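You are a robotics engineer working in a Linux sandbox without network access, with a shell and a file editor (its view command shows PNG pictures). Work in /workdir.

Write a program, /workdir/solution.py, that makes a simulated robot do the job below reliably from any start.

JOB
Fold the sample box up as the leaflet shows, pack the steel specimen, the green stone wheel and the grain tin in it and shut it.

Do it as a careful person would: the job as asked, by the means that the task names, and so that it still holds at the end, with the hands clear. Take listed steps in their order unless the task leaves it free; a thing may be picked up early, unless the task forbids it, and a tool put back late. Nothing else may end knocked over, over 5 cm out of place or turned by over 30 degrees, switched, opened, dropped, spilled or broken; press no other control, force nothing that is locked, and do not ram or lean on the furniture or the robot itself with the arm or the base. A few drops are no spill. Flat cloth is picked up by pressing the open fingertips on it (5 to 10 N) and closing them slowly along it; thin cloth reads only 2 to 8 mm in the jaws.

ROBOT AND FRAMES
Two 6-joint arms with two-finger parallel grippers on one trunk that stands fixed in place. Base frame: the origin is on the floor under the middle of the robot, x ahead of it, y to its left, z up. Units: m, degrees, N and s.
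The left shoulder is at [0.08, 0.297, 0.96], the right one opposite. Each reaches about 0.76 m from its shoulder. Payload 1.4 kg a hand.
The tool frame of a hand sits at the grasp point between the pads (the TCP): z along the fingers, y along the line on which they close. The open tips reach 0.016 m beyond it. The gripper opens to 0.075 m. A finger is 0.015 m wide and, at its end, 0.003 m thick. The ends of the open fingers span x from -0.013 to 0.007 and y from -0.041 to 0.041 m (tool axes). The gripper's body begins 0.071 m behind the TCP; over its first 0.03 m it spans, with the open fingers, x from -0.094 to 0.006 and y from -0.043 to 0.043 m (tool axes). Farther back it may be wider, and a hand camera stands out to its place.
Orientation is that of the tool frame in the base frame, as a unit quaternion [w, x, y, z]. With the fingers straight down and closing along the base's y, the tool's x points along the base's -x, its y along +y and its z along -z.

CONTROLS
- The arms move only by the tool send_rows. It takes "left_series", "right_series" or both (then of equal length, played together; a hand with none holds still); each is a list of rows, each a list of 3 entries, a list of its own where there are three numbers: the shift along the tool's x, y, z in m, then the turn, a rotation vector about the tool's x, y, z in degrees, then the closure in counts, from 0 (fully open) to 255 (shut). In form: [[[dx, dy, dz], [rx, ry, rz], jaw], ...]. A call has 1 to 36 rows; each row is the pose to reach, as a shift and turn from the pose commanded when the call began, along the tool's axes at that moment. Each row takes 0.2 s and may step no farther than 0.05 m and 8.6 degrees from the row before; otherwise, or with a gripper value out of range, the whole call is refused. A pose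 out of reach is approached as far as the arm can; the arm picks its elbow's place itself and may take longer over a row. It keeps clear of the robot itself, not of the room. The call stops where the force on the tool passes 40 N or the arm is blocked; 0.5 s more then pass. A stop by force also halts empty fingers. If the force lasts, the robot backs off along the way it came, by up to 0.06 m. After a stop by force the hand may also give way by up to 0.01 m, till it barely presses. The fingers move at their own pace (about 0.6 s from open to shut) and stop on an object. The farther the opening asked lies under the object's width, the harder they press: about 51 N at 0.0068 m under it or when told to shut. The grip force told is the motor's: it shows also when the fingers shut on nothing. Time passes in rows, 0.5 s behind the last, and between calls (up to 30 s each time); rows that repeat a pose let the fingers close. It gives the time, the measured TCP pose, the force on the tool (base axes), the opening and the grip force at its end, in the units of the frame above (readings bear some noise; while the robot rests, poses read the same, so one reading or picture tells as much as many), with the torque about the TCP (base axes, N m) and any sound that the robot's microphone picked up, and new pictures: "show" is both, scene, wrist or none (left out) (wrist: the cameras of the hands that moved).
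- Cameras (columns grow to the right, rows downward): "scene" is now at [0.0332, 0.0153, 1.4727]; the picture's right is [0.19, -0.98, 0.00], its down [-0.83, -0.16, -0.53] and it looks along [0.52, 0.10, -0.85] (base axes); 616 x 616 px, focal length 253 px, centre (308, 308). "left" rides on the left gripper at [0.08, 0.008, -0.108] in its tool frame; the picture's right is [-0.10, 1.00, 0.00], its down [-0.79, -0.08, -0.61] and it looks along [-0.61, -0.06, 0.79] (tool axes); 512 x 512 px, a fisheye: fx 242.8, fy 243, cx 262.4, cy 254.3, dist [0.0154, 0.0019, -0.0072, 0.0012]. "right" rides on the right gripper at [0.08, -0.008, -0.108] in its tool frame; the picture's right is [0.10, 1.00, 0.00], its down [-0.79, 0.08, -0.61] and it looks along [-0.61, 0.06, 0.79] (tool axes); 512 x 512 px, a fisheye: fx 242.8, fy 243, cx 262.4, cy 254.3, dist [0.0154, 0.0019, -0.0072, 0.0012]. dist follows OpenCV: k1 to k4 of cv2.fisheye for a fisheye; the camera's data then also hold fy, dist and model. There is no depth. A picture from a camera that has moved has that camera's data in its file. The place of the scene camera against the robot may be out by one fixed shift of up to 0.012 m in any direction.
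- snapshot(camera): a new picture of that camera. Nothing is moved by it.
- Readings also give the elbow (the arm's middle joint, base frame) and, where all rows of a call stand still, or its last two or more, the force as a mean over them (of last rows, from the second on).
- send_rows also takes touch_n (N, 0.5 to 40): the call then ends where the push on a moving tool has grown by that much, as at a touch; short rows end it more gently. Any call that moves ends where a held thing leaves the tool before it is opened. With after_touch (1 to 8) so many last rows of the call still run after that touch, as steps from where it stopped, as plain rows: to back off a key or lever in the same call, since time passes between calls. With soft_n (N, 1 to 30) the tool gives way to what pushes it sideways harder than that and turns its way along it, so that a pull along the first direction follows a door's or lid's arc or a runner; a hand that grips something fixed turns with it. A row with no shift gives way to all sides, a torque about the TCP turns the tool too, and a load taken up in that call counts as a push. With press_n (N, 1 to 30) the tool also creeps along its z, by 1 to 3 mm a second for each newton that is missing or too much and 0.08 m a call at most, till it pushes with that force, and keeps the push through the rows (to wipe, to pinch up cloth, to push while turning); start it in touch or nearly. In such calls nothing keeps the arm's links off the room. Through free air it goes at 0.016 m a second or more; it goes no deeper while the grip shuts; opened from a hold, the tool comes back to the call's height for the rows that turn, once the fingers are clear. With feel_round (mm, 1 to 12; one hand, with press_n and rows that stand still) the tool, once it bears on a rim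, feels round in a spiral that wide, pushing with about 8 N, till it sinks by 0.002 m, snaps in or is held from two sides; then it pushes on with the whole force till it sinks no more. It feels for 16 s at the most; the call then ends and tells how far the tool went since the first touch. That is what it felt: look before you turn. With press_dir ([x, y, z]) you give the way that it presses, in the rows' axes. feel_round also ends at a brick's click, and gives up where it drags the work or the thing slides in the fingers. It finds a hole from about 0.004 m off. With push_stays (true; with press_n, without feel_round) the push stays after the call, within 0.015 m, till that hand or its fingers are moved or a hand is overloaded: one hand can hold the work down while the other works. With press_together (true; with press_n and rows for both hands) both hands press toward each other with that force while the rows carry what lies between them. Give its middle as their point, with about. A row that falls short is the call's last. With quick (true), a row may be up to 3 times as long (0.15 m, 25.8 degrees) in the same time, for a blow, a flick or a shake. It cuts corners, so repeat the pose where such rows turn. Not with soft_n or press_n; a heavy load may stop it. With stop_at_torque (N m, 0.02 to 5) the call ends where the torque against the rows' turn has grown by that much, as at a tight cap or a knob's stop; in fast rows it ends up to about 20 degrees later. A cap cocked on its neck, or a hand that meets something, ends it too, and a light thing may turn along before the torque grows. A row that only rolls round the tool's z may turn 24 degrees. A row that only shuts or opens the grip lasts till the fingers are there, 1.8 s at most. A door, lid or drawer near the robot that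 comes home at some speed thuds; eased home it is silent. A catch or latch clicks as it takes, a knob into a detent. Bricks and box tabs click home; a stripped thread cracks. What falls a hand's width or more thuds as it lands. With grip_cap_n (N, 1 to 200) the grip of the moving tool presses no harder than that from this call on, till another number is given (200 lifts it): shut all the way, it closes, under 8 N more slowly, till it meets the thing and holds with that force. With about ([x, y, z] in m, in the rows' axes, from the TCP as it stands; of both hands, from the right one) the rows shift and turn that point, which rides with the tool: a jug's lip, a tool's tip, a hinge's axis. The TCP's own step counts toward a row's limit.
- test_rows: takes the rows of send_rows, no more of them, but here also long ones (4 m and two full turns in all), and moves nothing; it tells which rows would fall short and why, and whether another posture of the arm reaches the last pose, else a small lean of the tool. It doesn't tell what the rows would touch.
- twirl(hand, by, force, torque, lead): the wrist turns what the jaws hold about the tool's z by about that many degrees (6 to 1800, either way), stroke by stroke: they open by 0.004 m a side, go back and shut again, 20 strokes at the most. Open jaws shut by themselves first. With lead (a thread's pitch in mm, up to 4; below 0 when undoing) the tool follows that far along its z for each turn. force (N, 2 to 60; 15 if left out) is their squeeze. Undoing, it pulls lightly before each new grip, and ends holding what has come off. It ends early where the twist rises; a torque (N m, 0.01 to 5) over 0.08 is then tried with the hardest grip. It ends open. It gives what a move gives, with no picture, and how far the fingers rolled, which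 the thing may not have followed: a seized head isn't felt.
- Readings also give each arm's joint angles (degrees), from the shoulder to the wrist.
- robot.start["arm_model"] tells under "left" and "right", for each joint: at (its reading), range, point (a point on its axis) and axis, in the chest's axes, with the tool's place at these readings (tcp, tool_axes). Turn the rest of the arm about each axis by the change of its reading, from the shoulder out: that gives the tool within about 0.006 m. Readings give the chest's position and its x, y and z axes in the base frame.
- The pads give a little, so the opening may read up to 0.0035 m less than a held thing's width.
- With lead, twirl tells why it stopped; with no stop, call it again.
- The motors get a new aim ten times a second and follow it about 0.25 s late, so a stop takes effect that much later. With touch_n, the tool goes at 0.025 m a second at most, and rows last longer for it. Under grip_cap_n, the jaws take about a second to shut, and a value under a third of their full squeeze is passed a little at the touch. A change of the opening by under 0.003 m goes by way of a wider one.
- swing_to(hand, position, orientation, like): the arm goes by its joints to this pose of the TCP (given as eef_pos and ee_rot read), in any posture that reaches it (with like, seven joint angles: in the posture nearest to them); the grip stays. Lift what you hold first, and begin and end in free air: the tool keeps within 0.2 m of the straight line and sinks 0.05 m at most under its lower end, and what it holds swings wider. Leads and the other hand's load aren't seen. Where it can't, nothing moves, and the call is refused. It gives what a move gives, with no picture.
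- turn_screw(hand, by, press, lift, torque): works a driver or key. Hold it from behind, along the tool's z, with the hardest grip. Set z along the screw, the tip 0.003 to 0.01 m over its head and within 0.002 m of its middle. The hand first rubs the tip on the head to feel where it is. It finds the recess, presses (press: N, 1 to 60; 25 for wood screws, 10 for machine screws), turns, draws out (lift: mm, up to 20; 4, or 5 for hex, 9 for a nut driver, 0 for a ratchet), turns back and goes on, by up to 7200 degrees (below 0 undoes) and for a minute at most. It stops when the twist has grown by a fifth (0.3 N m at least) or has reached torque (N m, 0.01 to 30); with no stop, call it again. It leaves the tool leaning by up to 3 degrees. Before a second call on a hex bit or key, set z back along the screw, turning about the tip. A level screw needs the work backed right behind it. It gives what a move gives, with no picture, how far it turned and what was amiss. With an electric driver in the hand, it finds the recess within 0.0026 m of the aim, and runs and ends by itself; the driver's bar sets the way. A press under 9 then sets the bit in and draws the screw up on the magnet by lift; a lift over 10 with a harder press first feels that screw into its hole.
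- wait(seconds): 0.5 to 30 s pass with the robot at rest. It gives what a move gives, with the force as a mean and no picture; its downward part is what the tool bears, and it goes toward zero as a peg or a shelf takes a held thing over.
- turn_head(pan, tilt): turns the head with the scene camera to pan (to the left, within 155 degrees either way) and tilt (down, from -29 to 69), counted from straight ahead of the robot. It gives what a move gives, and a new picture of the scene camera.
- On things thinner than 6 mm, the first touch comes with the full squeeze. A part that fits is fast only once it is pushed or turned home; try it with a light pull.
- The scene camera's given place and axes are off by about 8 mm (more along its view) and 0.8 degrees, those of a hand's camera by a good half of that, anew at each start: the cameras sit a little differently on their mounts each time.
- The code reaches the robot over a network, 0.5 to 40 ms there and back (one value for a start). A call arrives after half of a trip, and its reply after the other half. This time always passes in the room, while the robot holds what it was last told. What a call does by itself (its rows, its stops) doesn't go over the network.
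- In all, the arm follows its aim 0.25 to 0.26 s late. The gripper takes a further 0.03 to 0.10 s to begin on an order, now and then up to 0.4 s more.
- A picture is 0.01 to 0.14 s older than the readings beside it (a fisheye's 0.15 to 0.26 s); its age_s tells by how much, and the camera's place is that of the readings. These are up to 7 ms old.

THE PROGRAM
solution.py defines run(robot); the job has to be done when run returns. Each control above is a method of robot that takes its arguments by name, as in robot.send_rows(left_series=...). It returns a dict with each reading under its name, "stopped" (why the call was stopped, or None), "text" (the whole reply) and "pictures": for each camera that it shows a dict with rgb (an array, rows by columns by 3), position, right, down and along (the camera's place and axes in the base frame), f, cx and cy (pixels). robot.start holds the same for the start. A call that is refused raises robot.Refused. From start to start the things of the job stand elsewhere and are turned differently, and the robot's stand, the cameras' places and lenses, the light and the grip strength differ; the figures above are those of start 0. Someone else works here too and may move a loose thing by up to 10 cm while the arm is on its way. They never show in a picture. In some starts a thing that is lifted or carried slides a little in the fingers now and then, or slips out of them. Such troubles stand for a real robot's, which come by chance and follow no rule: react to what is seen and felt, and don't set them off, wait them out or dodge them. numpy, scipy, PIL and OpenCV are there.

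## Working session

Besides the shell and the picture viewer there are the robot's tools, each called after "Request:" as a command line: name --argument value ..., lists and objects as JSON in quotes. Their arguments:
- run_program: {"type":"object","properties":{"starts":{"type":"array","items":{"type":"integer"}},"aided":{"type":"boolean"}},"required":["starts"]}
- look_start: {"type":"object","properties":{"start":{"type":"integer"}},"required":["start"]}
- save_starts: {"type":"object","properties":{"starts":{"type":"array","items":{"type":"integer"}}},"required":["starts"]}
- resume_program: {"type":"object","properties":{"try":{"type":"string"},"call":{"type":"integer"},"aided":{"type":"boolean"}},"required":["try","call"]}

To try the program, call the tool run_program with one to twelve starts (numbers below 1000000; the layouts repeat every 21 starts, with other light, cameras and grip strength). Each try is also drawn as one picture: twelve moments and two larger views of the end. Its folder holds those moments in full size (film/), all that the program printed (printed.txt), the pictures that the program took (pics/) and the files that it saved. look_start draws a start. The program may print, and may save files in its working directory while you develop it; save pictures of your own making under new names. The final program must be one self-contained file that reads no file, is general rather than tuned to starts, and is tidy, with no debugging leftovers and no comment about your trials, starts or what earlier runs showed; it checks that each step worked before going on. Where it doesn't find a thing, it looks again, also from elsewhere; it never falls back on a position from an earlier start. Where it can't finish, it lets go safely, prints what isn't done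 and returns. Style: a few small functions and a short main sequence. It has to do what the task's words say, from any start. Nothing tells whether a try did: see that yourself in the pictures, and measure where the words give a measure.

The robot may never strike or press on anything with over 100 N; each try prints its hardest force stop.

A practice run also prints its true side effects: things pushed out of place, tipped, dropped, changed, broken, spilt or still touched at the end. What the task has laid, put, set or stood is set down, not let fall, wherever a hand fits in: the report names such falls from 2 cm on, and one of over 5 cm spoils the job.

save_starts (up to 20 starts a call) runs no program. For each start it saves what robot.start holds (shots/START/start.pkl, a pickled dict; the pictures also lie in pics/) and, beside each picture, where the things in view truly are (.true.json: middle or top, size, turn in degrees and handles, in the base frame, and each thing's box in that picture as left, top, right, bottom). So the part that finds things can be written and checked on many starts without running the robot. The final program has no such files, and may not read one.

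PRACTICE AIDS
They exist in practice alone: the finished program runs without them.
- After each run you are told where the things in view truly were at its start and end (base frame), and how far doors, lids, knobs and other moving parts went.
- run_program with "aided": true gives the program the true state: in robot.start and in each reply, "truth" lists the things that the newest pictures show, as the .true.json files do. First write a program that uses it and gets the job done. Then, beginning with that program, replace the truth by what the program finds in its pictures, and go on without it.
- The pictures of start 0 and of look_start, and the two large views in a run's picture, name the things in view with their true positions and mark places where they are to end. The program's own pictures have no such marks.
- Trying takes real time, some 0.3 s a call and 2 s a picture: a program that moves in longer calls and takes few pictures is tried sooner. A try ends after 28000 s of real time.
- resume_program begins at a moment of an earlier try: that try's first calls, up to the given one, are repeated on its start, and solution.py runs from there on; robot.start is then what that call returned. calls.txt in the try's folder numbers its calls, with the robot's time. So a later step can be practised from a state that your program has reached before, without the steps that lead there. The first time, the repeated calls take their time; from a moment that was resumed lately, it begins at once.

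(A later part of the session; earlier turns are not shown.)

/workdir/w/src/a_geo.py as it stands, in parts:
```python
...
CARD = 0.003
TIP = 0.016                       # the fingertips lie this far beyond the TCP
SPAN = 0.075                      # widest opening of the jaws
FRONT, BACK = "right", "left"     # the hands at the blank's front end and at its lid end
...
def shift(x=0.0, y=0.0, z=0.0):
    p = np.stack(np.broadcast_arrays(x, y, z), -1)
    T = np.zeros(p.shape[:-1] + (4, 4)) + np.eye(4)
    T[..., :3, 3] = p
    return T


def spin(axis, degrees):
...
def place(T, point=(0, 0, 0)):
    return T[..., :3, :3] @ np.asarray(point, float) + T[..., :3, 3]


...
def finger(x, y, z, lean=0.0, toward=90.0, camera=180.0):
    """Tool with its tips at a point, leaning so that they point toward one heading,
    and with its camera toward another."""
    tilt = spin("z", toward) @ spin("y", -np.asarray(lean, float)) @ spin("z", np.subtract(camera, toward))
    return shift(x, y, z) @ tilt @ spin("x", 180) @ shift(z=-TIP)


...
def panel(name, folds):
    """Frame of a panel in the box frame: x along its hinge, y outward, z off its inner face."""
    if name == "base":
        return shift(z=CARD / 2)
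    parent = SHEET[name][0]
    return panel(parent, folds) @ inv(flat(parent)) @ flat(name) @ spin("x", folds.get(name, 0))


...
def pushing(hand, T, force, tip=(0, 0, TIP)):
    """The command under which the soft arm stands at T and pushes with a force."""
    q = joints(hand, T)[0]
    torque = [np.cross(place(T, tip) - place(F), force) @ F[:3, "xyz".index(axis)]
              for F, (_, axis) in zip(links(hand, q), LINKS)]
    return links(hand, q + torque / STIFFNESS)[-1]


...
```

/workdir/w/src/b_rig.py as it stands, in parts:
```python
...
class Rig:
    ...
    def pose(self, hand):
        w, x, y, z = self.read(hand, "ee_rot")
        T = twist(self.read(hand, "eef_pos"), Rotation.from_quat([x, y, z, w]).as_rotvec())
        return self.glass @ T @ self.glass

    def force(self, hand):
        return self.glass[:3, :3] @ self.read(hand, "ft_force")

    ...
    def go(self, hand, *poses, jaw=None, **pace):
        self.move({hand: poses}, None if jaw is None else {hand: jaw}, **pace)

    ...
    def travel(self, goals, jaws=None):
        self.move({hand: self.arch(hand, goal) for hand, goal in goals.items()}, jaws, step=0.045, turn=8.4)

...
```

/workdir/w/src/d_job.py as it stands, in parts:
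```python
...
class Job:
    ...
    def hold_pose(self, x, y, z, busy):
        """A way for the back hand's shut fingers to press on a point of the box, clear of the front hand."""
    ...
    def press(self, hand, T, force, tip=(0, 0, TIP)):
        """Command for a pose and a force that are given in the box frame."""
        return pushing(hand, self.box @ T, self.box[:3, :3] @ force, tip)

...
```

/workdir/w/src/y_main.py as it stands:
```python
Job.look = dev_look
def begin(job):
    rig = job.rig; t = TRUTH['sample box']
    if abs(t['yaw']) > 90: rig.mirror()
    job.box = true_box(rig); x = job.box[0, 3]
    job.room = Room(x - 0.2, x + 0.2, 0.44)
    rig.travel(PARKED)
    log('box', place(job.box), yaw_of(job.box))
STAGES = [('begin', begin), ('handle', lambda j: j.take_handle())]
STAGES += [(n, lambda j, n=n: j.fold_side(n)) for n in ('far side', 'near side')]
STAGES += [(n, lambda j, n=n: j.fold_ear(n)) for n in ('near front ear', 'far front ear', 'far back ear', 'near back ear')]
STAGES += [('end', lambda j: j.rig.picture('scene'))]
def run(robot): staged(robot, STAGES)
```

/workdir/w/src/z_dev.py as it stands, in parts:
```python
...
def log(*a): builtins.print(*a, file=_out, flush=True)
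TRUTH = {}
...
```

```bash
cd /workdir; ls runs; for e in 13 14 15; do echo "#### e$e"; cat w/e$e.py; done; cat w/lib1.py
```

```text
002_start12
003_start12
004_start12
005_start12
006_start12
007_start12
008_start12
009_start12
010_start12
011_start12
012_start12
013_start12
014_start12
015_start12
016_start12
017_start12
018_start12
019_start12
020_start12
021_start12
022_start3
023_start3
024_start2
025_start18
#### e13
def run(robot):
    g=Rig(robot); B=true_box(g.r)
    def test(h,T):
        D=inv(g.cmd[h])@T
        r=robot.test_rows(**{h+'_series':[[D[:3,3].tolist(),Rot.from_matrix(D[:3,:3]).as_rotvec(degrees=True).tolist(),255]]})
        return r['text'][:170].replace('\n',' ')
    g.go('right',pose([0.3,-0.42,1.0],g.cmd['right'][:3,:3]))
    h='left'
    for z,x in (((-0.3,-0.6,-0.75),(0.2,1,0)),((-0.45,-0.75,-0.5),(0.3,0.3,-1))):
        T=tool([0.30,0.22,0.80],z,x); print(ik(h,T)[:2])
        if ik(h,T)[0]>3: g.go(h,T,show='wrist')
    for el in (40,55):
        z=np.array([np.cos(np.radians(el))*np.cos(np.radians(20)),-np.sin(np.radians(20)),-np.sin(np.radians(el))*np.cos(np.radians(20))]); y=np.array([np.sin(np.radians(el)),0,np.cos(np.radians(el))])
        x=np.cross(y,z); x=x*np.sign(x[1])
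        g.go(h,tool([0.40,0.0,0.80],z,x),jaw=255)
        for X in (0.34,0.32,0.30,0.28,0.26,0.24,0.22):
            T=tool([X,0.0,0.755],z,x); print(el,X,ik(h,T)[0].round(),ik(h,T)[2][3].round(3),test(h,T))
    T=B@tool([0,0.03,0.003],lean([0.6,-0.8,0],0),[-0.6,1,0])
    g.go(h,UP(0.08)@T,UP(0.015)@T,jaw=0,show='scene')
    for F,d,a in ((3,[-0.05,0,0],0),(3,[0,0,0],25),(6,[0.05,0,0],0),(6,[0,0,0],-25)):
        g.go(h,T,loaded(h,T,[0,0,-F]),step=0.02); b0=boxpose(g.r); p0=g.read(h)[:3,3]
        T=pose(T[:3,3]+d,turn([0,0,1],a)@T[:3,:3])
        g.go(h,loaded(h,T,[0,0,-F]),step=0.012,deg=5); print(F,d,a,b0,boxpose(g.r),g.read(h)[:3,3]-p0,g.r[h+'_ft_force'])
    g.go(h,T,UP(0.08)@T)
#### e14
def run(robot):
    g=Rig(robot); B=true_box(g.r); RB=B[:3,:3]; A={}
    S={'left':-1,'right':1}   # which side each hand takes
    def st(tag):
        A.update(angles(g.r)); Bn=true_box(g.r)
        s=f'{tag:6s} t={g.r["t"]:.1f}'
        for h in HANDS:
            s+=f" | {(((inv(Bn)@g.read(h))@[0,OFF[h][1],TIP,1])[:3]*1000).round(1)} {(RB.T@g.r[h+'_ft_force']).round(1)}"
        print(s,A.get('left side'),A.get('right side'),boxpose(g.r),g.r['stopped'] or '')
    def R(h,al): return frame(lean([-S[h],0,0],al)+np.array([0,0.2*(1 if h=='left' else -1),0]),[0,-1 if h=='right' else 1,0] if 0 else XD[h])
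    XD={'left':[0,-1,0],'right':[0,1,0]}
    OFF={h:(0,0) for h in HANDS}
    def W(h,x,z,fx=0,fz=0,al=0):
        Q=R(h,al); s=S[h]
        return loaded(h,B@tool([s*x,0.0,z],Q[:,2],Q[:,0],off=OFF[h]),RB@[-s*fx,0,fz],OFF[h])
    def both(*steps,**k): return g.both({h:[W(h,*s) for s in steps] for h in HANDS},**k)
    for h in HANDS: print(h,ik(h,W(h,0.15,0.1))[:2],ik(h,W(h,0.13,0,14))[:2])
    g.jaw={h:255 for h in HANDS}
    for h in HANDS: g.go(h,W(h,0.15,0.12))
    for al in (0,10,-10):
        print('== lean',al)
        e=0.1325
        both((0.15,0.02,0,0,al),(0.148,0.001,0,-2,al),(e,0.001,1,-1.5,al),step=0.012); st('down')
        both((e,0.001,5,-1,al),step=0.012); st('5N')
        both((e,0.001,9,-0.5,al),step=0.012); st('9N')
        both((e,0.012,9,0.3,al),step=0.012); st('up12')
        both((e-0.001,0.014,13,0.3,al),step=0.012,show='scene'); st('13N')
        ok=True
        for th in (25,35,45,55):
            c,s=np.cos(np.radians(th)),np.sin(np.radians(th))
            both((e-0.048*(1-c),0.048*s,11,0.3,al),step=0.012); st(f'th{th}')
            if A['left side']+A['right side']<10: ok=False; break
        both((0.15,0.03,0,0,al),step=0.03,show='scene'); st('off')
        B=true_box(g.r); RB=B[:3,:3]
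        if ok: break
    pickle.dump(g.log,open('log.pkl','wb'))
#### e15
def run(robot):
    g=Rig(robot); B=true_box(g.r); RB=B[:3,:3]; A={}
    S={'left':-1,'right':1}; XD={'left':[0,1,0],'right':[0,-1,0]}
    def st(h,tag,off):
        A.update(angles(g.r)); Bn=true_box(g.r)
        print(f'{tag:6s} t={g.r["t"]:.1f}',(((inv(Bn)@g.read(h))@[0,off[1],TIP,1])[:3]*1000).round(1),(RB.T@g.r[h+'_ft_force']).round(1),A.get(h+' side'),boxpose(g.r),g.r['stopped'] or '')
    g.jaw={h:255 for h in HANDS}
    g.go('right',pose([0.4,-0.3,0.97],g.cmd['right'][:3,:3]))
    for h,o,variants in (('left','right',((255,0,7),(255,12,7),(255,22,7),(0,10,7),(0,18,7))),):
        s=S[h]; B=true_box(g.r); RB=B[:3,:3]
        H=hold_pose(o,(B@[-s*0.01,0,0.003,1])[:3],[B@tool([s*x,0,0.02],lean([-s,0,0],0),XD[h]) for x in (0.15,0.08)])
        def HL(f): return loaded(o,H,RB@[s*f,0,-10])
        def W(x,z,fx=0,fz=0):
            return loaded(h,B@tool([s*x,0.0,z],Q[:,2],Q[:,0],off=off),RB@[-s*fx,0,fz],off)
        def E(th,n,t):
            c,sn=np.cos(np.radians(th)),np.sin(np.radians(th)); return W(0.0815+L*c,0.001+L*sn,n*c+t*sn,-n*sn+t*c)
        first=True
        for jaw,al,N in variants:
            Q=frame(lean([-s,0,0],al),XD[h]); off=(0,0) if jaw else (0,0.0375*np.sign(Q[0,1])*s); L=0.048+(0.002 if jaw else 0)
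            print('==',h,jaw,al,N); g.jaw[h]=jaw
            if first: g.go(h,W(0.15,0.12)); g.go(o,UP(0.08)@H,UP(0.02)@H); g.go(o,H,HL(0),step=0.02); first=False
            g.go(h,W(0.148,0.02),W(0.143,0.001,0,-1.5),W(0.131,0.001,1.5,-1.5),step=0.012)
            g.both({h:[E(0,N,-1)],o:[HL(N/2)]},step=0.02); st(h,'push',off)
            g.go(h,E(8,N,2.5),E(18,N,3),step=0.02); st(h,'18',off)
            if A[h+' side']>3: g.go(h,E(30,N,3),step=0.02); st(h,'30',off)
            if A[h+' side']>15: g.go(h,E(45,N,3),step=0.02); st(h,'45',off)
            g.both({h:[W(0.15,0.03)],o:[HL(0)]},step=0.03,show='scene'); st(h,'off',off)
            B=true_box(g.r); RB=B[:3,:3]
            if A[h+' side']>5: break
        g.go(o,H,UP(0.1)@H)
    pickle.dump(g.log,open('log.pkl','wb'))
def hand_balls(w):
    S=[[-0.044,0,z,0.033] for z in (-0.185,-0.155,-0.125)]
    S+=[[x,y,-0.086,0.021] for x in (-0.078,-0.044,-0.01) for y in (-0.028,0,0.028)]
    for s in (-1,1): S+=[[-0.01,s*(w/2+0.007),-0.03,0.013],[-0.008,s*(w/2+0.01),-0.058,0.016],[-0.045,s*(w/2+0.004),-0.05,0.012]]
    S+=[[0.039,0,-0.137,0.009],[0.066,0,-0.126,0.009],[0.088,0,-0.118,0.022]]
    return np.array(S)
ROOM={'leaf':9.0}
def arm(h,T,w=0.01):
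    """margins (dict of arrays) and collision balls of an arm at tool poses T (...,4,4)"""
    HB=hand_balls(w); dot=lambda p,q:(p*q).sum(-1); N=lambda v:v[...,None]
    x,z=T[...,:3,0],T[...,:3,2]; o=np.array([0.06,SH[h],0.96]); W=T[...,:3,3]-0.1663*z-0.044*x-o; ez=np.array([0,0,1.])
    a=np.arctan2(W[...,1],W[...,0]); er=np.stack([np.cos(a),np.sin(a),0*a],-1); et=np.cross(ez,er)
    psi=np.degrees(np.arcsin(np.clip(dot(z,et),-1,1))); phi=np.arctan2(-z[...,2],dot(z,er))
    r=dot(W,er)-0.074*np.cos(phi)-0.02; hg=W[...,2]+0.074*np.sin(phi); d=np.hypot(r,hg); L1,L2=0.264,0.2522
    bend=np.arccos(np.clip((d*d-L1*L1-L2*L2)/(2*L1*L2),-1,1))
    q2=np.arctan2(r,hg)-np.arctan2(L2*np.sin(bend),L1+L2*np.cos(bend)); q3=np.degrees(bend)+13.76; q4=np.degrees(phi-q2)+90-q3
    up=N(np.sin(phi))*er+N(np.cos(phi))*ez; roll=np.degrees(np.arctan2(dot(np.cross(-up,x),z),dot(-up,x)))
    El=o+er*N(0.02+L1*np.sin(q2))+N(L1*np.cos(q2))*ez; J4=o+er*N(r+0.02)+N(hg)*ez
    P=T[...,None,:3,3]+np.einsum('...ij,kj->...ki',T[...,:3,:3],HB[:,:3])
    P=np.concatenate([P,np.stack([J4,(J4*2+El)/3,(J4+El*2)/3,El,o+W+0.045*up,o+W+0.075*up],-2)],-2); R=np.r_[HB[:,3],0.05,0.045,0.045,0.055,0.036,0.036]
    m={'q4':88-abs(q4),'psi':88-abs(psi),'roll':118-abs(roll),'far':(0.5162-d)*1000,'q3':172-q3,
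       'table':(P[...,2]-R-0.74).min(-1)*1000+15,
       'plate':(np.hypot(np.maximum(P[...,0]-0.155,0),np.maximum(P[...,2]-0.895,0))-R).min(-1)*1000,
       'leaf':np.where(P[...,2]-R>1.01,1,ROOM['leaf']+0.3*(P[...,2]-0.74)-P[...,0]-R).min(-1)*1000+10}
    return m,P,R
OTHER={'left':'right','right':'left'}
def margin(h,T,other=None,w=0.01,wo=0.01,why=False):
    """T (c,n,4,4): candidate paths; other (m,4,4): the other hand's poses"""
    m,P,R=arm(h,T,w)
    if other is not None:
        _,Q,S=arm(OTHER[h],np.asarray(other),wo); Q=Q.reshape(-1,3); S=np.tile(S,len(other))
        D=np.sqrt(np.maximum((P*P).sum(-1)[...,None]+(Q*Q).sum(-1)-2*P@Q.T,0))-S
        m['other']=(D.min(-1)-R).min(-1)*1000
    m={k:v.min(-1) for k,v in m.items()}
    return m if why else np.min(list(m.values()),0)
def best_path(h,C,other=None,cost=0,cap=30,**k):
    C=np.asarray(C); s=margin(h,C,other,**k); i=np.argmax(np.minimum(s,cap)-cost)
    m=margin(h,C[i:i+1],other,why=True,**k); kk=min(m,key=lambda a:m[a][0]); print('   best',h,i,round(s[i]),kk)
    return i,s[i]
def heading(d): return np.array([np.cos(np.radians(d)),np.sin(np.radians(d)),0])
def hold_pose(h,tip,other=None):
    K=[(al,az,ro) for al in (0,15,25,35,45) for az in range(0,360 if al else 1,30) for ro in range(0,360,30)]
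    C=np.array([tool(tip,lean(heading(az),al),heading(ro)) for al,az,ro in K])
    i,s=best_path(h,np.stack([C,UP(0.05)@C],1),other,cost=np.array([k[0] for k in K])*0.1); print('   hold',K[i])
    return C[i]
```

View /workdir/runs/025_start18/film.png

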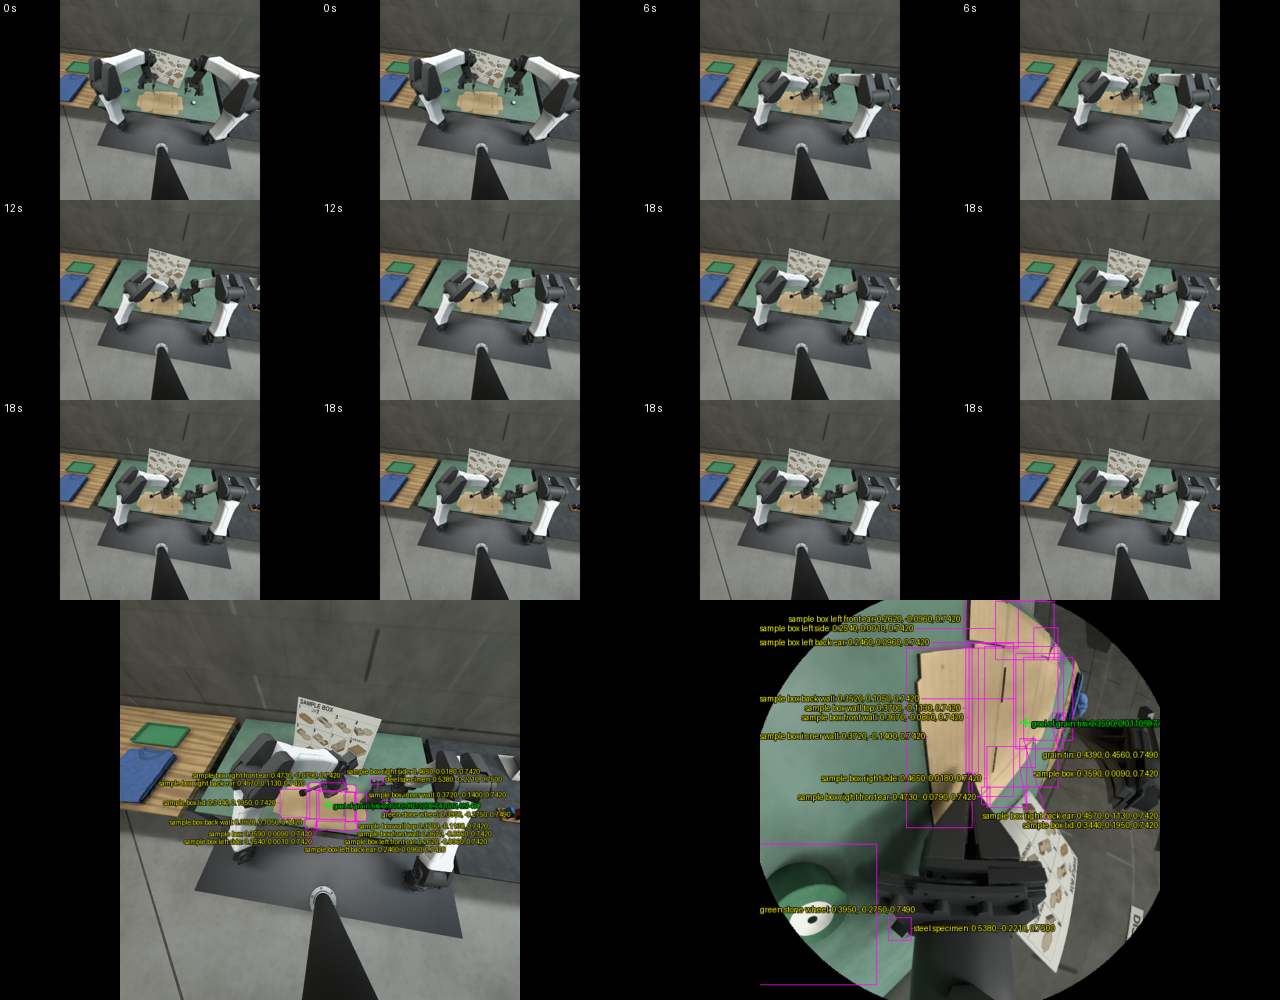

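```bash
cd /workdir; for e in 10 11 12; do echo "#### e$e"; cat w/e$e.py; done; grep -l "flick\|under" runs/*/printed.txt runs/*/out.txt 2>/dev/null
```

```text
#### e10
def run(robot):
    g=Rig(robot); B=true_box(g.r); RB=B[:3,:3]
    N=('front wall','wall top','inner wall'); A={}
    def ang(): A.update(angles(g.r)); return A
    def edge(): return (hinge('inner wall',ang())@[0,0.0446,0,1])[1:3]
    def st(h,tag,off):
        a=ang(); f=lambda T:(((inv(true_box(g.r))@T)@[off[0],off[1],TIP,1])[:3]*1000).round(1)
        print(f'{tag:6s}',f(g.read(h)),'edge',(edge()*1000).round(1),'F',g.r[h+'_ft_force'][1:],[a.get(n) for n in N],boxpose(g.r),g.r[h+'_width'],g.r['stopped'] or '')
    g.go('right',pose([0.35,-0.25,0.95],g.cmd['right'][:3,:3]))
    H=B@tool([-0.02,0.03,0.003],lean([0.8,-1,0],35),[-1,0.6,0])
    g.go('left',UP(0.08)@H,UP(0.02)@H,jaw=255)
    HL=lambda f:loaded('left',H,RB@[0,-f,-9])
    g.go('left',H,HL(0),step=0.02,show='scene'); st('left','hold',(0,0))
    h='right'; y0=-0.080; L=0.091
    R=frame(lean([0,1,0],15),[-1,0,0]); s=np.sign(R[1,1]); off=(0,-s*0.0375)
    def W(x,z,fx=0,fz=0,al=15):
        Q=frame(lean([0,1,0],al),[-1,0,0]); return loaded(h,B@tool([0,x,z],Q[:,2],Q[:,0],off=off),RB@[0,fx,fz],off)
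    def E(th,n,t,al=15):
        c,s=np.cos(np.radians(th)),np.sin(np.radians(th)); return W(y0-L*c,0.001+L*s,n*c+t*s,-n*s+t*c,al)
    g.go(h,W(-0.19,0.06),jaw=0,show='both')
    g.go(h,W(-0.185,0.02),W(-0.183,0.001,0,-2),W(-0.171,0.001,1,-1.5),step=0.01)
    g.both({h:[E(0,6,-1)],'left':[HL(3)]},step=0.02); st(h,'push',off)
    g.go(h,E(5,6,1),E(11,6,1.5),step=0.015); st(h,'flick',off)
    g.both({h:[W(-0.185,0.018)],'left':[HL(1)]},step=0.03); st(h,'off',off)
    g.go(h,W(-0.185,0.012,al=30),W(-0.183,0.001,0,-2,30),step=0.01); st(h,'down',off)
    for n in (1,2.5,4):
        g.go(h,W(-0.171,0.001,n,-2,30),step=0.01); st(h,f'under{n}',off)
    g.call('wait',seconds=2); st(h,'wait',off)
    for al in (38,46,54):
        g.go(h,W(-0.165,0.002,3,-1,al),step=0.01); st(h,f'al{al}',off)
    g.go(h,W(-0.145,0.004,1,0,54),step=0.01,show='both'); st(h,'in',off)
    if edge()[1]<0.008: return
    def P(a,v=0.018,tilt=0): return pinch(B@hinge('inner wall',a),-0.02,v,-32,FL,tilt)
    FL=max((1,-1),key=lambda f:ik(h,pinch(B@hinge('inner wall',{'inner wall':40}),0,0.018,0,f))[0])
    B=true_box(g.r)
    g.go(h,P({'wall top':18,'inner wall':18})@pose([0,FL*0.034,0]),step=0.01); g.go(h,P({'wall top':18,'inner wall':18}),jaw=255,step=0.01,rest=2); st(h,'pinch',(0,0))
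    g.go('left',H,UP(0.08)@H,pose([0.35,0.35,0.9],H[:3,:3]),show='scene'); st(h,'free',(0,0))
    t0=36
    for th in (40,70,100,130):
        g.go(h,*[UP(-0.004)@P({'wall top':t/2,'inner wall':t/2}) for t in np.linspace(t0,th,5)[1:]],jaw=255); st(h,f'rot{th}',(0,0)); t0=th
        g.go(h,g.cmd[h],jaw=counts(0.05),rest=2,show='both'); st(h,'open',(0,0))
        g.call('wait',seconds=2); st(h,'wait',(0,0))
        g.go(h,g.cmd[h],jaw=255,rest=3)
    g.go(h,g.cmd[h],jaw=counts(0.05),rest=2)
    g.go(h,P({'wall top':60,'inner wall':60},0.08),show='both'); st(h,'out',(0,0))
    g.call('wait',seconds=10); st(h,'wait',(0,0))
    pickle.dump(g.log,open('log.pkl','wb'))
#### e11
def run(robot):
    g=resumed(robot,'018',0); B=true_box(g.r); RB=B[:3,:3]; g.jaw['right']=0
    N=('front wall','wall top','inner wall'); A={}
    def ang(): A.update(angles(g.r)); return A
    def st(h,tag,off=(0,0)):
        a=ang(); f=lambda T:(((inv(true_box(g.r))@T)@[off[0],off[1],TIP,1])[:3]*1000).round(1)
        print(f'{tag:6s} t={g.r["t"]:.1f}',f(g.read(h)),'F',g.r[h+'_ft_force'][1:],[a.get(n) for n in N],boxpose(g.r),g.r['stopped'] or '')
    h='right'; y0=-0.0715
    R=frame(lean([0,1,0],15),[-1,0,0]); s=np.sign(R[1,1]); off=(0,-s*0.0375)
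    def W(th,r,al,off=(0,0),F=2,side=0):
        c,s=np.cos(np.radians(th)),np.sin(np.radians(th))
        Q=turn([0,1,0],-side)@frame(lean([0,1,0],al),[-1,0,0]); return loaded(h,B@tool([0,y0-r*c,r*s],Q[:,2],Q[:,0],off=off),RB@[0,F*s,F*c],off)
    g.go(h,W(10,0.07,54,off),W(25,0.06,54,off),W(40,0.045,48,off),step=0.015); st(h,'lift',off)
    g.go(h,W(55,0.04,40,off),step=0.015); st(h,'lift',off)
    g.go(h,W(10,0.07,54,off,0),W(5,0.12,54,off,0),step=0.015); st(h,'back',off)
    g.go(h,W(5,0.12,54,F=0),jaw=255); st(h,'shut')
    for th in (70,90,110,135):
        g.go(h,*[W(t,0.038,max(20,min(54,100-t)),F=3 if t>40 else 0,side=15) for t in np.linspace(15,th,8)],step=0.015); st(h,f'to{th}')
        g.go(h,*[W(t,0.038,max(20,min(54,100-t)),F=0,side=15) for t in np.linspace(th,15,8)],W(10,0.1,54,F=0,side=15),step=0.02,show='scene' if th==135 else 'none'); st(h,'back')
    for k in (3,10,20):
        g.call('wait',seconds=k); st(h,'wait')
    pickle.dump(g.log,open('log.pkl','wb'))
#### e12
def run(robot):
    g=resumed(robot,'019',0); B=true_box(g.r); RB=B[:3,:3]
    N=('front wall','wall top','inner wall'); A={}
    def ang(): A.update(angles(g.r)); return A
    def st(h,tag,off=(0,0)):
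        a=ang(); f=lambda T:(((inv(true_box(g.r))@T)@[off[0],off[1],TIP,1])[:3]*1000).round(1)
        print(f'{tag:6s} t={g.r["t"]:.1f}',f(g.read(h)),'F',g.r[h+'_ft_force'][1:],[a.get(n) for n in N],boxpose(g.r),g.r['stopped'] or '')
    H=B@tool([-0.02,0.03,0.003],lean([0.8,-1,0],35),[-1,0.6,0]); H2=B@tool([-0.02,0.11,0.003],lean([0.8,-1,0],35),[-1,0.6,0])
    g.go('left',H,UP(0.02)@H,UP(0.02)@H2,H2,loaded('left',H2,RB@[0,-2,-10]),step=0.02)
    h='right'; y0=-0.0715
    def W(th,r=0.038,F=3):
        c,s=np.cos(np.radians(th)),np.sin(np.radians(th)); al=max(20,min(54,100-th))
        Q=turn([0,1,0],-20)@frame(lean([0,1,0],al),[-1,0,0]); return loaded(h,B@tool([0,y0-r*c-0.004*s,r*s-0.004*c+0.002],Q[:,2],Q[:,0]),RB@[0,F*s,F*c])
    def cyc(th,F,hold=0):
        g.go(h,*[W(t,F=0 if t<50 else F if t==th else 3) for t in np.linspace(40,th,9)],step=0.015); st(h,f'to{th}')
        if hold: g.call('wait',seconds=hold); st(h,'held')
        g.go(h,*[W(t,F=0) for t in np.linspace(th,35,9)],step=0.02,show='scene' if th==180 and F>8 else 'none'); st(h,'back')
    cyc(115,3); cyc(115,3); cyc(115,3,10); cyc(140,4); cyc(160,5); cyc(180,6); cyc(180,14,2); cyc(180,14)
    g.call('wait',seconds=20); st(h,'wait')
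    pickle.dump(g.log,open('log.pkl','wb'))
runs/010_start12/out.txt
runs/011_start12/out.txt
runs/013_start12/out.txt
runs/018_start12/out.txt
runs/025_start18/out.txt
```

```bash
cd /workdir; for r in 010 011 013 018; do echo "## $r"; cut -c1-170 runs/${r}_start12/out.txt | head -32; done; cat w/cam.py; cat w/mont.py
```

```text
## 010
!! stopped in row 8 (right hand): the arm was blocked; the commanded pose is now the measured one []
hold     [-17.  140.    8.9] F [0.6, 0.2, 0.4] [] ([0.429, 0.06, 0.742], -4.0) stopped in row 8 (right hand): the arm was blocked; the commanded pose is now the measured 
push     [-23.  283.6   6.5] F [0.8, 0.7, 0.8] [-0.0, 0.0, -0.0] ([0.428, 0.039, 0.742], -4.0) 
lift     [-20.1 295.8   9.6] F [-0.1, -0.1, -0.3] [-0.0, 0.0, -0.0] ([0.428, 0.039, 0.741], -4.0) 
push     [-23.6 290.4   4.8] F [1.9, 0.9, 0.5] [0.0, 0.0, -0.0] ([0.425, 0.012, 0.741], -4.0) 
lift     [-21.4 299.   10.8] F [0.8, -0.2, -0.3] [0.0, 0.0, -0.0] ([0.425, 0.01, 0.742], -4.0) 
under    [-20.4 290.6   2.7] F [0.9, -0.3, 2.3] [0.0, 0.0, -0.0] ([0.424, 0.0, 0.742], -4.0) 
arc      [-20.8 278.4  23.9] F [1.5, 0.0, -0.6] [0.0, 0.0, -0.0] ([0.423, -0.008, 0.742], -4.0) 
back     [-19.8 303.3  16.7] F [2.1, 0.4, -0.1] [0.0, 0.0, -0.0] ([0.423, -0.008, 0.742], -4.0) 
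in       [-21.9 262.7  23.6] F [1.9, 0.2, 0.3] [0.0, 0.0, -0.0] ([0.423, -0.008, 0.741], -4.0) 
      [1.18, 0.0, 0.09]
back     [-19.  293.   21.2] F [-0.8, -0.1, 0.2] [0.0, 0.0, -0.0] ([0.423, -0.008, 0.741], -4.0) 
in       [-21.7 246.7  23.4] F [-0.9, 0.1, -0.6] [0.0, 0.0, -0.0] ([0.423, -0.008, 0.741], -4.0) 
      [0.78, 0.25, -0.3]
back     [-18.7 293.9  21.8] F [1.2, 0.0, -0.3] [0.0, 0.0, -0.0] ([0.423, -0.008, 0.741], -4.0) 
in       [-21.3 240.1  23.7] F [1.5, 2.0, -0.2] [0.0, 0.0, -0.0] ([0.423, -0.008, 0.742], -4.0) 
      [1.08, 1.27, -0.23]
back     [-20.3 292.5  20.4] F [-2.6, -0.5, 1.2] [0.0, 0.0, -0.0] ([0.423, -0.008, 0.742], -4.0) 
in       [-19.9 237.9  22.9] F [1.2, 3.1, 0.2] [0.0, 0.0, -0.0] ([0.423, -0.008, 0.742], -4.0) 
      [1.22, 3.64, 0.54]
back     [-20.5 293.   21.6] F [-0.2, -0.7, -0.3] [0.0, 0.0, -0.0] ([0.423, -0.008, 0.742], -4.0) 
in       [-19.5 236.9  20.4] F [0.6, 6.6, 2.4] [0.0, 0.0, -0.0] ([0.423, -0.008, 0.742], -4.0) 
      [0.93, 5.52, 1.44]
back     [-21.1 294.3  20.7] F [1.2, 0.7, 1.0] [0.0, 0.0, -0.0] ([0.423, -0.008, 0.742], -4.0) 
in       [-21.  238.7  22.1] F [0.3, 7.5, 2.4] [0.0, 0.0, -0.0] ([0.424, -0.011, 0.742], -4.0) 
      [0.37, 7.4, 2.22]
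back     [-20.9 295.9  19.9] F [-1.5, -0.2, 0.7] [0.0, 0.0, -0.0] ([0.424, -0.011, 0.742], -4.0) 
wait     [-20.8 296.1  20. ] F [-1.2, 0.3, -0.7] [0.0, 0.0, -0.0] ([0.424, -0.011, 0.742], -4.0) 
wait     [-20.5 295.9  20.1] F [0.0, -0.6, 0.4] [0.0, 0.0, -0.0] ([0.424, -0.011, 0.742], -4.0) 
wait     [-20.4 294.9  20.1] F [-0.3, -0.6, -0.1] [0.0, 0.0, -0.0] ([0.424, -0.01, 0.742], -4.0) 
## 011
down     [-19.7 226.8   1.8] [-19.5 301.8  -1.4] F [0.5, 0.1, 8.8] 0.1 [0.1, -0.0, -0.0] ([0.43, 0.06, 0.742], -4.0) 
shut     [-19.1 232.3   1.9] [-19.3 292.4  -0.5] F [-1.6, -0.6, 7.5] 3.1 [1.5, 0.0, -0.0] ([0.43, 0.061, 0.742], -4.0) 
roll4    [-18.5 233.8   2.1] [-18.5 278.3   5.8] F [-0.6, 0.8, 6.4] 0.1 [0.3, 0.0, -0.0] ([0.43, 0.063, 0.742], -4.0) 
roll10   [-18.4 233.5   2.1] [-18.4 261.9   7.5] F [1.9, 0.8, 6.6] 0.0 [0.3, 0.0, -0.0] ([0.43, 0.065, 0.742], -4.0) 
roll16   [-18.5 233.6   1.4] [-18.5 233.6   1.4] F [-0.7, 1.5, 5.0] 44.2 [0.3, 0.0, -0.0] ([0.43, 0.069, 0.742], -4.0) 
open     [-19.3 223.7   2.5] [-19.2 294.5  26.3] F [0.0, 2.3, 3.7] 0.0 [0.3, 0.0, -0.0] ([0.429, 0.045, 0.742], -4.0) 
up       [-22.5 241.1  56.2] [-22.4 314.5  69.7] F [-0.3, 0.1, -0.2] 0.0 [0.3, 0.0, -0.0] ([0.429, 0.044, 0.742], -4.0) 
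hold     [-19.4  96.3   2.3] [-19.4  96.3   2.3] F [0.1, 0.8, 9.4] 43.6 [] ([0.429, 0.044, 0.741], -4.0) 
under    [-17.8 224.4  39.5] [-17.3 289.6   3. ] F [1.9, 2.3, 2.4] 0.2 [0.3, 0.0, 0.0] ([0.429, 0.044, 0.741], -4.0) 
arc      [-21.2 205.9  64. ] [-22.2 269.   24.3] F [0.8, -0.3, -0.4] 0.0 [0.1, 0.0, 0.0] ([0.429, 0.044, 0.741], -4.0) 
back     [-19.7 239.   51.6] [-19.8 303.5  14.1] F [0.2, -0.5, 0.1] 0.1 [0.1, 0.0, 0.0] ([0.429, 0.044, 0.741], -4.0) 
in       [-22.2 197.8  62.3] [-23.  261.5  23.4] F [0.5, 0.8, 0.0] 0.1 [0.1, 0.0, 0.0] ([0.429, 0.044, 0.741], -4.0) 
      [0.33, 0.36, -0.35]
back     [-19.2 228.1  59.6] [-19.2 292.5  21.8] F [-1.2, -1.0, 0.2] 0.1 [0.1, 0.0, 0.0] ([0.429, 0.044, 0.741], -4.0) 
in       [-21.7 181.9  62.5] [-22.3 245.7  23.8] F [0.2, -0.2, -0.8] 0.1 [0.1, 0.0, 0.0] ([0.429, 0.044, 0.741], -4.0) 
      [0.8, 0.49, -0.02]
back     [-20.5 228.6  59. ] [-20.4 293.2  21.7] F [-0.8, -0.8, 0.1] 0.1 [0.1, 0.0, 0.0] ([0.429, 0.044, 0.741], -4.0) 
in       [-22.4 172.7  62.3] [-23.1 236.4  23.6] F [0.1, -0.1, -0.3] 0.0 [0.1, 0.0, 0.0] ([0.429, 0.044, 0.741], -4.0) 
      [0.21, 0.49, -0.33]
back     [-20.7 228.2  58.4] [-20.7 292.6  20.6] F [-0.3, -0.1, -0.3] 0.1 [0.1, 0.0, 0.0] ([0.429, 0.044, 0.741], -4.0) 
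in       [-22.2 164.8  61.7] [-22.7 228.5  22.8] F [-0.3, -0.5, 0.5] 0.1 [0.1, 0.0, 0.0] ([0.429, 0.044, 0.741], -4.0) 
      [0.68, 0.53, -0.18]
back     [-19.8 228.5  58.4] [-19.7 292.9  20.8] F [-1.1, -0.6, -0.1] 0.1 [0.1, 0.0, 0.0] ([0.429, 0.044, 0.741], -4.0) 
in       [-22.  157.   57.6] [-22.4 220.7  18.9] F [0.7, -0.6, 0.2] 0.1 [0.1, 0.0, 0.0] ([0.429, 0.044, 0.741], -4.0) 
      [0.99, 0.32, -0.37]
back     [-20.6 228.3  58.7] [-20.6 292.8  21.2] F [0.3, -1.7, -0.5] 0.1 [0.1, 0.0, 0.0] ([0.429, 0.044, 0.741], -4.0) 
in       [-22.1 148.8  58.6] [-22.5 212.6  19.9] F [-0.1, -0.3, 0.4] 0.0 [0.1, 0.0, 0.0] ([0.429, 0.044, 0.741], -4.0) 
      [0.87, 0.47, -0.3]
back     [-19.8 228.9  59.2] [-19.9 293.4  21.7] F [-1.8, -0.6, 0.5] 0.0 [0.1, 0.0, 0.0] ([0.429, 0.044, 0.741], -4.0) 
wait     [-19.7 229.   59.3] [-19.7 293.5  21.8] F [0.0, 0.0, 0.5] 0.1 [0.1, 0.0, 0.0] ([0.429, 0.044, 0.741], -4.0) 
wait     [-19.6 229.1  59.3] [-19.6 293.6  21.8] F [-0.6, -0.6, -0.8] 0.0 [0.1, 0.0, 0.0] ([0.429, 0.044, 0.741], -4.0) 
## 013
hold     [-19.6  55.9   3.6] F [0.2, -0.5, 11.7] [] ([0.43, 0.06, 0.741], -4.0) 
push     [-18.6 287.5   2.1] F [-1.0, 7.2, 0.1] [-0.0, -0.1, 0.1] ([0.43, 0.06, 0.741], -4.0) 
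lift     [-18.8 287.5   7.2] F [0.7, 8.3, -0.9] [-0.0, 0.7, 0.5] ([0.43, 0.06, 0.741], -4.0) 
off      [-18.5 298.2   7.2] F [-0.9, -0.1, 0.7] [0.0, -0.0, 0.1] ([0.43, 0.06, 0.741], -4.0) 
push     [-18.3 287.6   2.4] F [-0.6, 7.6, 0.5] [-0.0, -0.1, 0.1] ([0.43, 0.06, 0.741], -4.0) 
lift     [-19.  287.4  10.8] F [1.2, 7.9, -0.6] [0.1, 1.5, 0.7] ([0.43, 0.06, 0.741], -4.0) 
off      [-21.3 294.8  12.5] F [-1.2, -1.2, 0.3] [0.8, -0.1, 0.1] ([0.43, 0.063, 0.741], -4.0) 
under    [-17.9 289.    2.2] F [1.7, 3.6, 0.3] [0.4, -0.1, 0.1] ([0.43, 0.063, 0.741], -4.0) 
arc      [-18.1 287.5  19.7] F [1.1, 4.4, -0.7] [0.4, 2.8, 2.2] ([0.43, 0.063, 0.741], -4.0) 
back     [-19.3 303.9  13.7] F [0.4, -0.4, 0.4] [0.4, 0.0, 0.1] ([0.43, 0.063, 0.741], -4.0) 
## 018
hold   [-21.   33.6   4.2] edge [-171.     1.5] F [1.3, 12.8] [-0.0, -0.0, None] ([0.43, 0.06, 0.741], -4.0, 0) 0.0002 
push   [  -0.  -169.1    2. ] edge [-171.     1.5] F [-6.0, 1.0] [-0.0, -0.0, -0.0] ([0.43, 0.06, 0.741], -4.0, 0) 0.0748 
flick  [   0.9 -145.6   21.8] edge [-170.9    4.9] F [0.6, 0.4] [0.7, 1.2, 1.4] ([0.43, 0.06, 0.741], -4.0, 0) 0.0748 
off    [  -0.2 -183.2   16.5] edge [-170.9    4.9] F [1.3, -0.4] [0.7, 1.2, 1.4] ([0.43, 0.06, 0.741], -4.0, 0) 0.0748 
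down   [   0.8 -185.7    1.7] edge [-170.9    4.9] F [-0.4, 3.0] [0.7, 1.2, 1.4] ([0.43, 0.06, 0.741], -4.0, 0) 0.0747 
under1 [   0.5 -178.3    2. ] edge [-170.9    4.9] F [-2.4, 2.1] [0.7, 1.2, 1.4] ([0.43, 0.06, 0.741], -4.0, 0) 0.0748 
under2.5 [   0.1 -170.2    2.4] edge [-170.9    4.6] F [-1.0, 0.8] [0.6, 1.2, 1.3] ([0.43, 0.06, 0.741], -4.0, 0) 0.0748 
under4 [   0.3 -169.6    2.6] edge [-170.9    4.6] F [-3.3, 1.4] [0.6, 1.2, 1.3] ([0.43, 0.06, 0.741], -4.0, 0) 0.0748 
wait   [   0.2 -169.7    2.3] edge [-170.9    4.6] F [-3.2, 2.8] [0.6, 1.2, 1.3] ([0.43, 0.06, 0.741], -4.0, 0) 0.0748 
al38   [   0.7 -167.9    2.8] edge [-170.8    7.1] F [-2.3, 0.6] [2.0, 1.2, 1.3] ([0.43, 0.06, 0.741], -4.0, 0) 0.0748 
al46   [   0.8 -167.6    3. ] edge [-170.8    7.2] F [-2.9, 0.6] [2.1, 1.2, 1.3] ([0.43, 0.06, 0.741], -4.0, 0) 0.0748 
al54   [   1.  -167.1    3.6] edge [-170.8    7.2] F [-1.6, -0.3] [2.1, 1.2, 1.3] ([0.43, 0.06, 0.741], -4.0, 0) 0.0748 
in     [   5.3 -157.1    3.3] edge [-170.1   14.2] F [-4.3, 2.2] [4.8, 2.8, 2.4] ([0.43, 0.061, 0.741], -4.0, 0) 0.0748 
pinch  [  20.3 -142.9   18.8] edge [-161.7   34. ] F [-0.6, 2.9] [4.4, 14.6, 17.7] ([0.431, 0.061, 0.741], -3.0, 0) 0.0021 
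free   [  20.6 -143.6   20.5] edge [-161.8   33.9] F [-0.7, 2.2] [4.5, 14.2, 17.7] ([0.428, 0.063, 0.743], -2.0, 1) 0.0023 
rot40  [  21.3 -142.4   20.6] edge [-160.7   33.5] F [-0.6, 1.4] [2.4, 14.2, 22.4] ([0.426, 0.065, 0.744], -1.0, 2) 0.0023 
open   [  20.8 -147.9   21.3] edge [-170.4   10.6] F [-1.6, 3.5] [1.7, 0.9, 6.9] ([0.425, 0.073, 0.742], -1.0, 0) 0.0502 
wait   [  20.8 -147.9   21.3] edge [-170.4   10.6] F [-1.5, 3.6] [1.7, 0.9, 6.9] ([0.425, 0.073, 0.742], -1.0, 0) 0.0503 
rot70  [  19.  -145.    36.2] edge [-145.1   43.2] F [-1.0, 3.7] [-0.0, 10.5, 54.6] ([0.424, 0.089, 0.741], 3.0, 0) 0.002 
open   [  10.9 -174.5   22.5] edge [-167.    20.4] F [-0.6, 0.3] [0.5, 0.6, 23.2] ([0.423, 0.106, 0.742], 3.0, 0) 0.05 
wait   [  10.9 -174.5   22.4] edge [-167.    20.4] F [-0.5, 1.3] [0.5, 0.6, 23.2] ([0.423, 0.106, 0.742], 3.0, 0) 0.05 
rot100 [  10.  -171.3   21.6] edge [-167.3   19.4] F [0.4, 0.8] [0.0, 0.6, 23.0] ([0.423, 0.108, 0.742], 3.0, 0) 0.0001 
open   [   9.3 -198.6   21.5] edge [-168.3   16.6] F [1.3, 0.1] [-0.1, -0.5, 20.6] ([0.422, 0.136, 0.742], 3.0, 0) 0.0496 
wait   [   9.3 -198.6   21.5] edge [-168.3   16.6] F [0.4, 0.1] [-0.1, -0.5, 20.6] ([0.422, 0.136, 0.742], 3.0, 0) 0.0496 
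rot130 [  10.7 -189.2   18.1] edge [-168.3   16.6] F [-2.6, 0.2] [-0.1, -0.5, 20.6] ([0.422, 0.136, 0.742], 3.0, 0) 0.0001 
open   [   9.4 -207.2   23.1] edge [-170.1    9.1] F [-0.7, 1.1] [-0.9, -2.3, 14.5] ([0.423, 0.151, 0.742], 3.0, 0) 0.05 
wait   [   9.4 -207.2   23.1] edge [-170.1    9.1] F [-1.5, 0.7] [-0.9, -2.3, 14.5] ([0.423, 0.151, 0.742], 3.0, 0) 0.05 
out    [  13.7 -180.5   71.2] edge [-169.5   12.2] F [1.7, -0.1] [-0.8, -1.4, 17.3] ([0.422, 0.154, 0.742], 3.0, 0) 0.0501 
wait   [  13.8 -180.3   71.8] edge [-169.5   12.2] F [0.4, -0.6] [-0.8, -1.4, 17.3] ([0.422, 0.154, 0.742], 3.0, 0) 0.0501 
import numpy as np, cv2, json
def load(path):
    c=json.load(open(path[:-4]+'.json')); c['rgb']=cv2.imread(path)[:,:,::-1].copy()
    for k in ('position','right','down','along'): c[k]=np.array(c[k])
    return c
def proj_cam(c,P):
    if c.get('model')=='fisheye':
        r=np.hypot(P[...,0],P[...,1])+1e-12; t=np.arctan2(r,P[...,2]); k=c['dist']; t2=t*t
        td=t*(1+t2*(k[0]+t2*(k[1]+t2*(k[2]+t2*k[3]))))
        return np.stack([c['f']*td*P[...,0]/r+c['cx'],c['fy']*td*P[...,1]/r+c['cy']],-1)
    return np.stack([c['f']*P[...,0]/P[...,2]+c['cx'],c['f']*P[...,1]/P[...,2]+c['cy']],-1)
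def proj(c,P):
    R=np.c_[c['right'],c['down'],c['along']]
    return proj_cam(c,(P-c['position'])@R)
def rect(c,o,u,v,w,h,s):
    X,Y=np.meshgrid(np.arange(int(w/s))*s-w/2,np.arange(int(h/s))*s-h/2)
    P=np.array(o)+X[...,None]*np.array(u)+Y[...,None]*np.array(v)
    m=proj(c,P).astype(np.float32)
    return cv2.remap(c['rgb'],m[...,0],m[...,1],cv2.INTER_CUBIC)
import sys,glob
from PIL import Image, ImageDraw
def mont(files,out='/workdir/w/a.png',cols=3,size=512,crop=None):
    rows=(len(files)+cols-1)//cols
    im=Image.new('RGB',(cols*size,rows*size))
    for i,f in enumerate(files):
        a=Image.open(f)
        if 'scene' in f and crop: a=a.crop(crop)
        a=a.resize((size,size),Image.LANCZOS)
        if 'left' in f or 'right' in f: a=a.rotate(180)
        ImageDraw.Draw(a).text((4,4),f.split('/')[-1],fill=(255,255,0))
        im.paste(a,((i%cols)*size,(i//cols)*size))
    im.save(out)
if __name__=='__main__':
    run=sorted(glob.glob('/workdir/runs/%s*'%sys.argv[1]))[-1]
    fs=sorted(glob.glob(run+'/pics/*.png'))
    fs=[f for f in fs if '/000_' not in f]
    kw=dict(a.split('=') for a in sys.argv[2:])
    if 'cam' in kw: fs=[f for f in fs if any(c in f for c in kw['cam'].split(','))]
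    if 'sel' in kw: fs=eval('fs[%s]'%kw['sel'])
    print([f.split('/')[-1][:-4] for f in fs])
    mont(fs,cols=int(kw.get('cols',3)),size=int(kw.get('size',512)),crop=eval(kw.get('crop','(170,130,450,410)')))
```

```bash
cd /workdir/w; cat > mk.sh <<'E'
#!/bin/bash
cd /workdir/w/src; cat a_geo.py b_rig.py $(ls c_*.py 2>/dev/null) d_job.py z_dev.py y_main.py ${1:+../x/$1.py} > /workdir/solution.py
E
mkdir -p x; cat > x/1.py <<'E'
def ang(n): return TRUTH['sample box '+n]['now']
def edge_z():
    f={n:ang(n) for n in ('front wall','wall top','inner wall')}
    return round(place(panel('inner wall',f),(0,0.0446,0))[2]*1000-1.5,1)
def exp(self):
    rig, edge = self.rig, -0.171
    hold = self.hold_pose(0, 0.02, CARD, [finger(0, -0.14, 0.02, 15), finger(0, -0.14, 0.03, 55)])
    first=True
    for lean,rho,psi,N in ((15,0,0,6),(15,-8,-15,6),(15,8,15,6),(8,-8,-15,6),(8,-8,-15,3),(25,-8,-15,4),(0,-8,-15,4),(0,8,15,4)):
        tip=(-0.007*np.sign(rho),-SPAN/2,TIP)
        def blade(y,z,push=0,lift=0):
            return self.press(FRONT, shift(0,y,z)@spin('z',psi)@spin('y',rho)@finger(0,0,0,lean)@shift(-tip[0],SPAN/2), (0,push,lift), tip)
        if first:
            rig.travel({BACK: shift(z=0.05) @ hold, FRONT: blade(edge - 0.02, 0.05)}, {BACK: 0, FRONT: SPAN})
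            rig.go(BACK,hold,pushing(BACK, hold, -10 * Z),step=0.02); first=False
        rig.go(FRONT,blade(edge-0.015,0.015),blade(edge-0.014,0,0,-3),step=0.02)
        floor = place(inv(self.box) @ rig.pose(FRONT), tip)[2]
        rig.go(FRONT, blade(edge, floor, 1.5, -2), blade(edge, floor, N, -1.5), step=0.015)
        s=f'{lean,rho,psi,N} floor {floor*1000:.1f}'
        def st(): return f" | {(place(inv(self.box) @ rig.pose(FRONT), tip)[1:]*1000).round(1)} {(rig.force(FRONT) @ self.box[:3, :3])[1:].round(1)} e={edge_z()}"
        s+=st()
        for z in (0.005,0.010):
            rig.go(FRONT, blade(edge, floor+z, N, 0), step=0.015); s+=st()
        log(s)
        rig.go(FRONT,blade(edge-0.015,0.015),step=0.025)
STAGES=[('begin',begin),('exp',exp)]
E
./mk.sh 1; python3 mock2.py 18 | tail -3 | cut -c1-200
```

```text
  MOCK call 42 right other -6.0 row 0 of 1
(0, 8, 15, 4) floor -6.4 | [-147.6  -11.2] [-0.1  0. ] e=0.0 | [-148.6   -3.1] [-0.1  0. ] e=0.0 | [-148.6    1.9] [-0.1  0. ] e=0.0
mock time 47 calls 43
```

Request:
run_program --starts '[18]' --aided true

```text
start 18: the program ran to its end; ended at 49 s after 44 calls; force stops 0; side effects: sample box is still touched; picture: runs/026_start18/film.png
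truly, at the start (base frame, m): sample box middle [0.359, 0.009, 0.741], turned 5.0 degrees; steel specimen middle [0.538, -0.221, 0.75], turned 108.0 degrees; sample box inside top [0.359, 0.011, 0.743], turned 5.0 degrees; green stone wheel middle [0.395, -0.275, 0.749], turned 56.0 degrees; grain tin middle [0.439, 0.456, 0.749], turned 141.0 degrees; sample box inner wall middle [0.372, -0.14, 0.741], turned to 0.0 degrees (shut 90.0, open 0.0); sample box lid middle [0.344, 0.195, 0.741], turned to 0.0 degrees (shut 90.0, open 0.0); sample box wall top middle [0.37, -0.113, 0.741], turned to -0.0 degrees (shut 90.0, open 0.0); sample box back wall middle [0.352, 0.105, 0.741], turned to -0.0 degrees (shut 90.0, open 0.0); sample box front wall middle [0.367, -0.086, 0.741], turned to -0.0 degrees (shut 90.0, open 0.0); sample box right lid wing middle [0.439, 0.206, 0.741], turned to 0.0 degrees (shut 90.0, open 0.0); sample box right back ear middle [0.457, 0.113, 0.741], turned to 0.0 degrees (shut 90.0, open 0.0); sample box left lid wing middle [0.249, 0.19, 0.741], turned to 0.0 degrees (shut 90.0, open 0.0); sample box lid flap middle [0.337, 0.281, 0.741], turned to 0.0 degrees (shut 90.0, open 0.0); sample box left front ear middle [0.262, -0.096, 0.741], turned to -0.0 degrees (shut 90.0, open 0.0); sample box left back ear middle [0.246, 0.096, 0.741], turned to 0.0 degrees (shut 90.0, open 0.0)
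truly, at the end (base frame, m): sample box middle [0.359, 0.01, 0.741], turned 5.0 degrees; steel specimen middle [0.538, -0.221, 0.75], turned 108.0 degrees; sample box inside top [0.359, 0.012, 0.743], turned 5.0 degrees; green stone wheel middle [0.395, -0.275, 0.749], turned 56.0 degrees; grain tin middle [0.439, 0.456, 0.749], turned 141.0 degrees; sample box inner wall middle [0.372, -0.139, 0.743], turned to 0.5 degrees (shut 90.0, open 0.0); sample box wall top middle [0.37, -0.112, 0.742], turned to 0.8 degrees (shut 90.0, open 0.0); sample box back wall middle [0.351, 0.106, 0.741], turned to 0.1 degrees (shut 90.0, open 0.0); sample box front wall middle [0.367, -0.085, 0.742], turned to 0.7 degrees (shut 90.0, open 0.0); sample box left side middle [0.254, 0.002, 0.742], turned to 0.1 degrees (shut 90.0, open 0.0); sample box right side middle [0.465, 0.019, 0.742], turned to 0.0 degrees (shut 90.0, open 0.0); sample box left front ear middle [0.262, -0.096, 0.742], turned to -0.0 degrees (shut 90.0, open 0.0); sample box left back ear middle [0.246, 0.096, 0.742], turned to 0.1 degrees (shut 90.0, open 0.0); sample box right back ear middle [0.457, 0.114, 0.742], turned to 0.1 degrees (shut 90.0, open 0.0); sample box right front ear middle [0.473, -0.078, 0.742], turned to -0.0 degrees (shut 90.0, open 0.0); sample box lid middle [0.344, 0.196, 0.742], turned to -0.1 degrees (shut 90.0, open 0.0)
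truly, parts that move: sample box inner wall turns from 90 (shut) to 0 (open) degrees: 0 at the start, 0 to 1.3 on the way, 0.5 at the end; sample box lid turns from 90 (shut) to 0 (open) degrees: 0 at the start, -0.1 to 0 on the way, -0.1 at the end; sample box wall top turns from 90 (shut) to 0 (open) degrees: -0 at the start, -0 to 1.5 on the way, 0.8 at the end; sample box back wall turns from 90 (shut) to 0 (open) degrees: -0 at the start, -0 to 0.1 on the way, 0.1 at the end; sample box front wall turns from 90 (shut) to 0 (open) degrees: -0 at the start, -0 to 3.9 on the way, 0.7 at the end; sample box right lid wing turns from 90 (shut) to 0 (open) degrees: 0 at the start, 0 to 0 on the way, 0 at the end; sample box right back ear turns from 90 (shut) to 0 (open) degrees: 0 at the start, 0 to 0.1 on the way, 0.1 at the end; sample box left lid wing turns from 90 (shut) to 0 (open) degrees: 0 at the start, 0 to 0 on the way, 0 at the end
```

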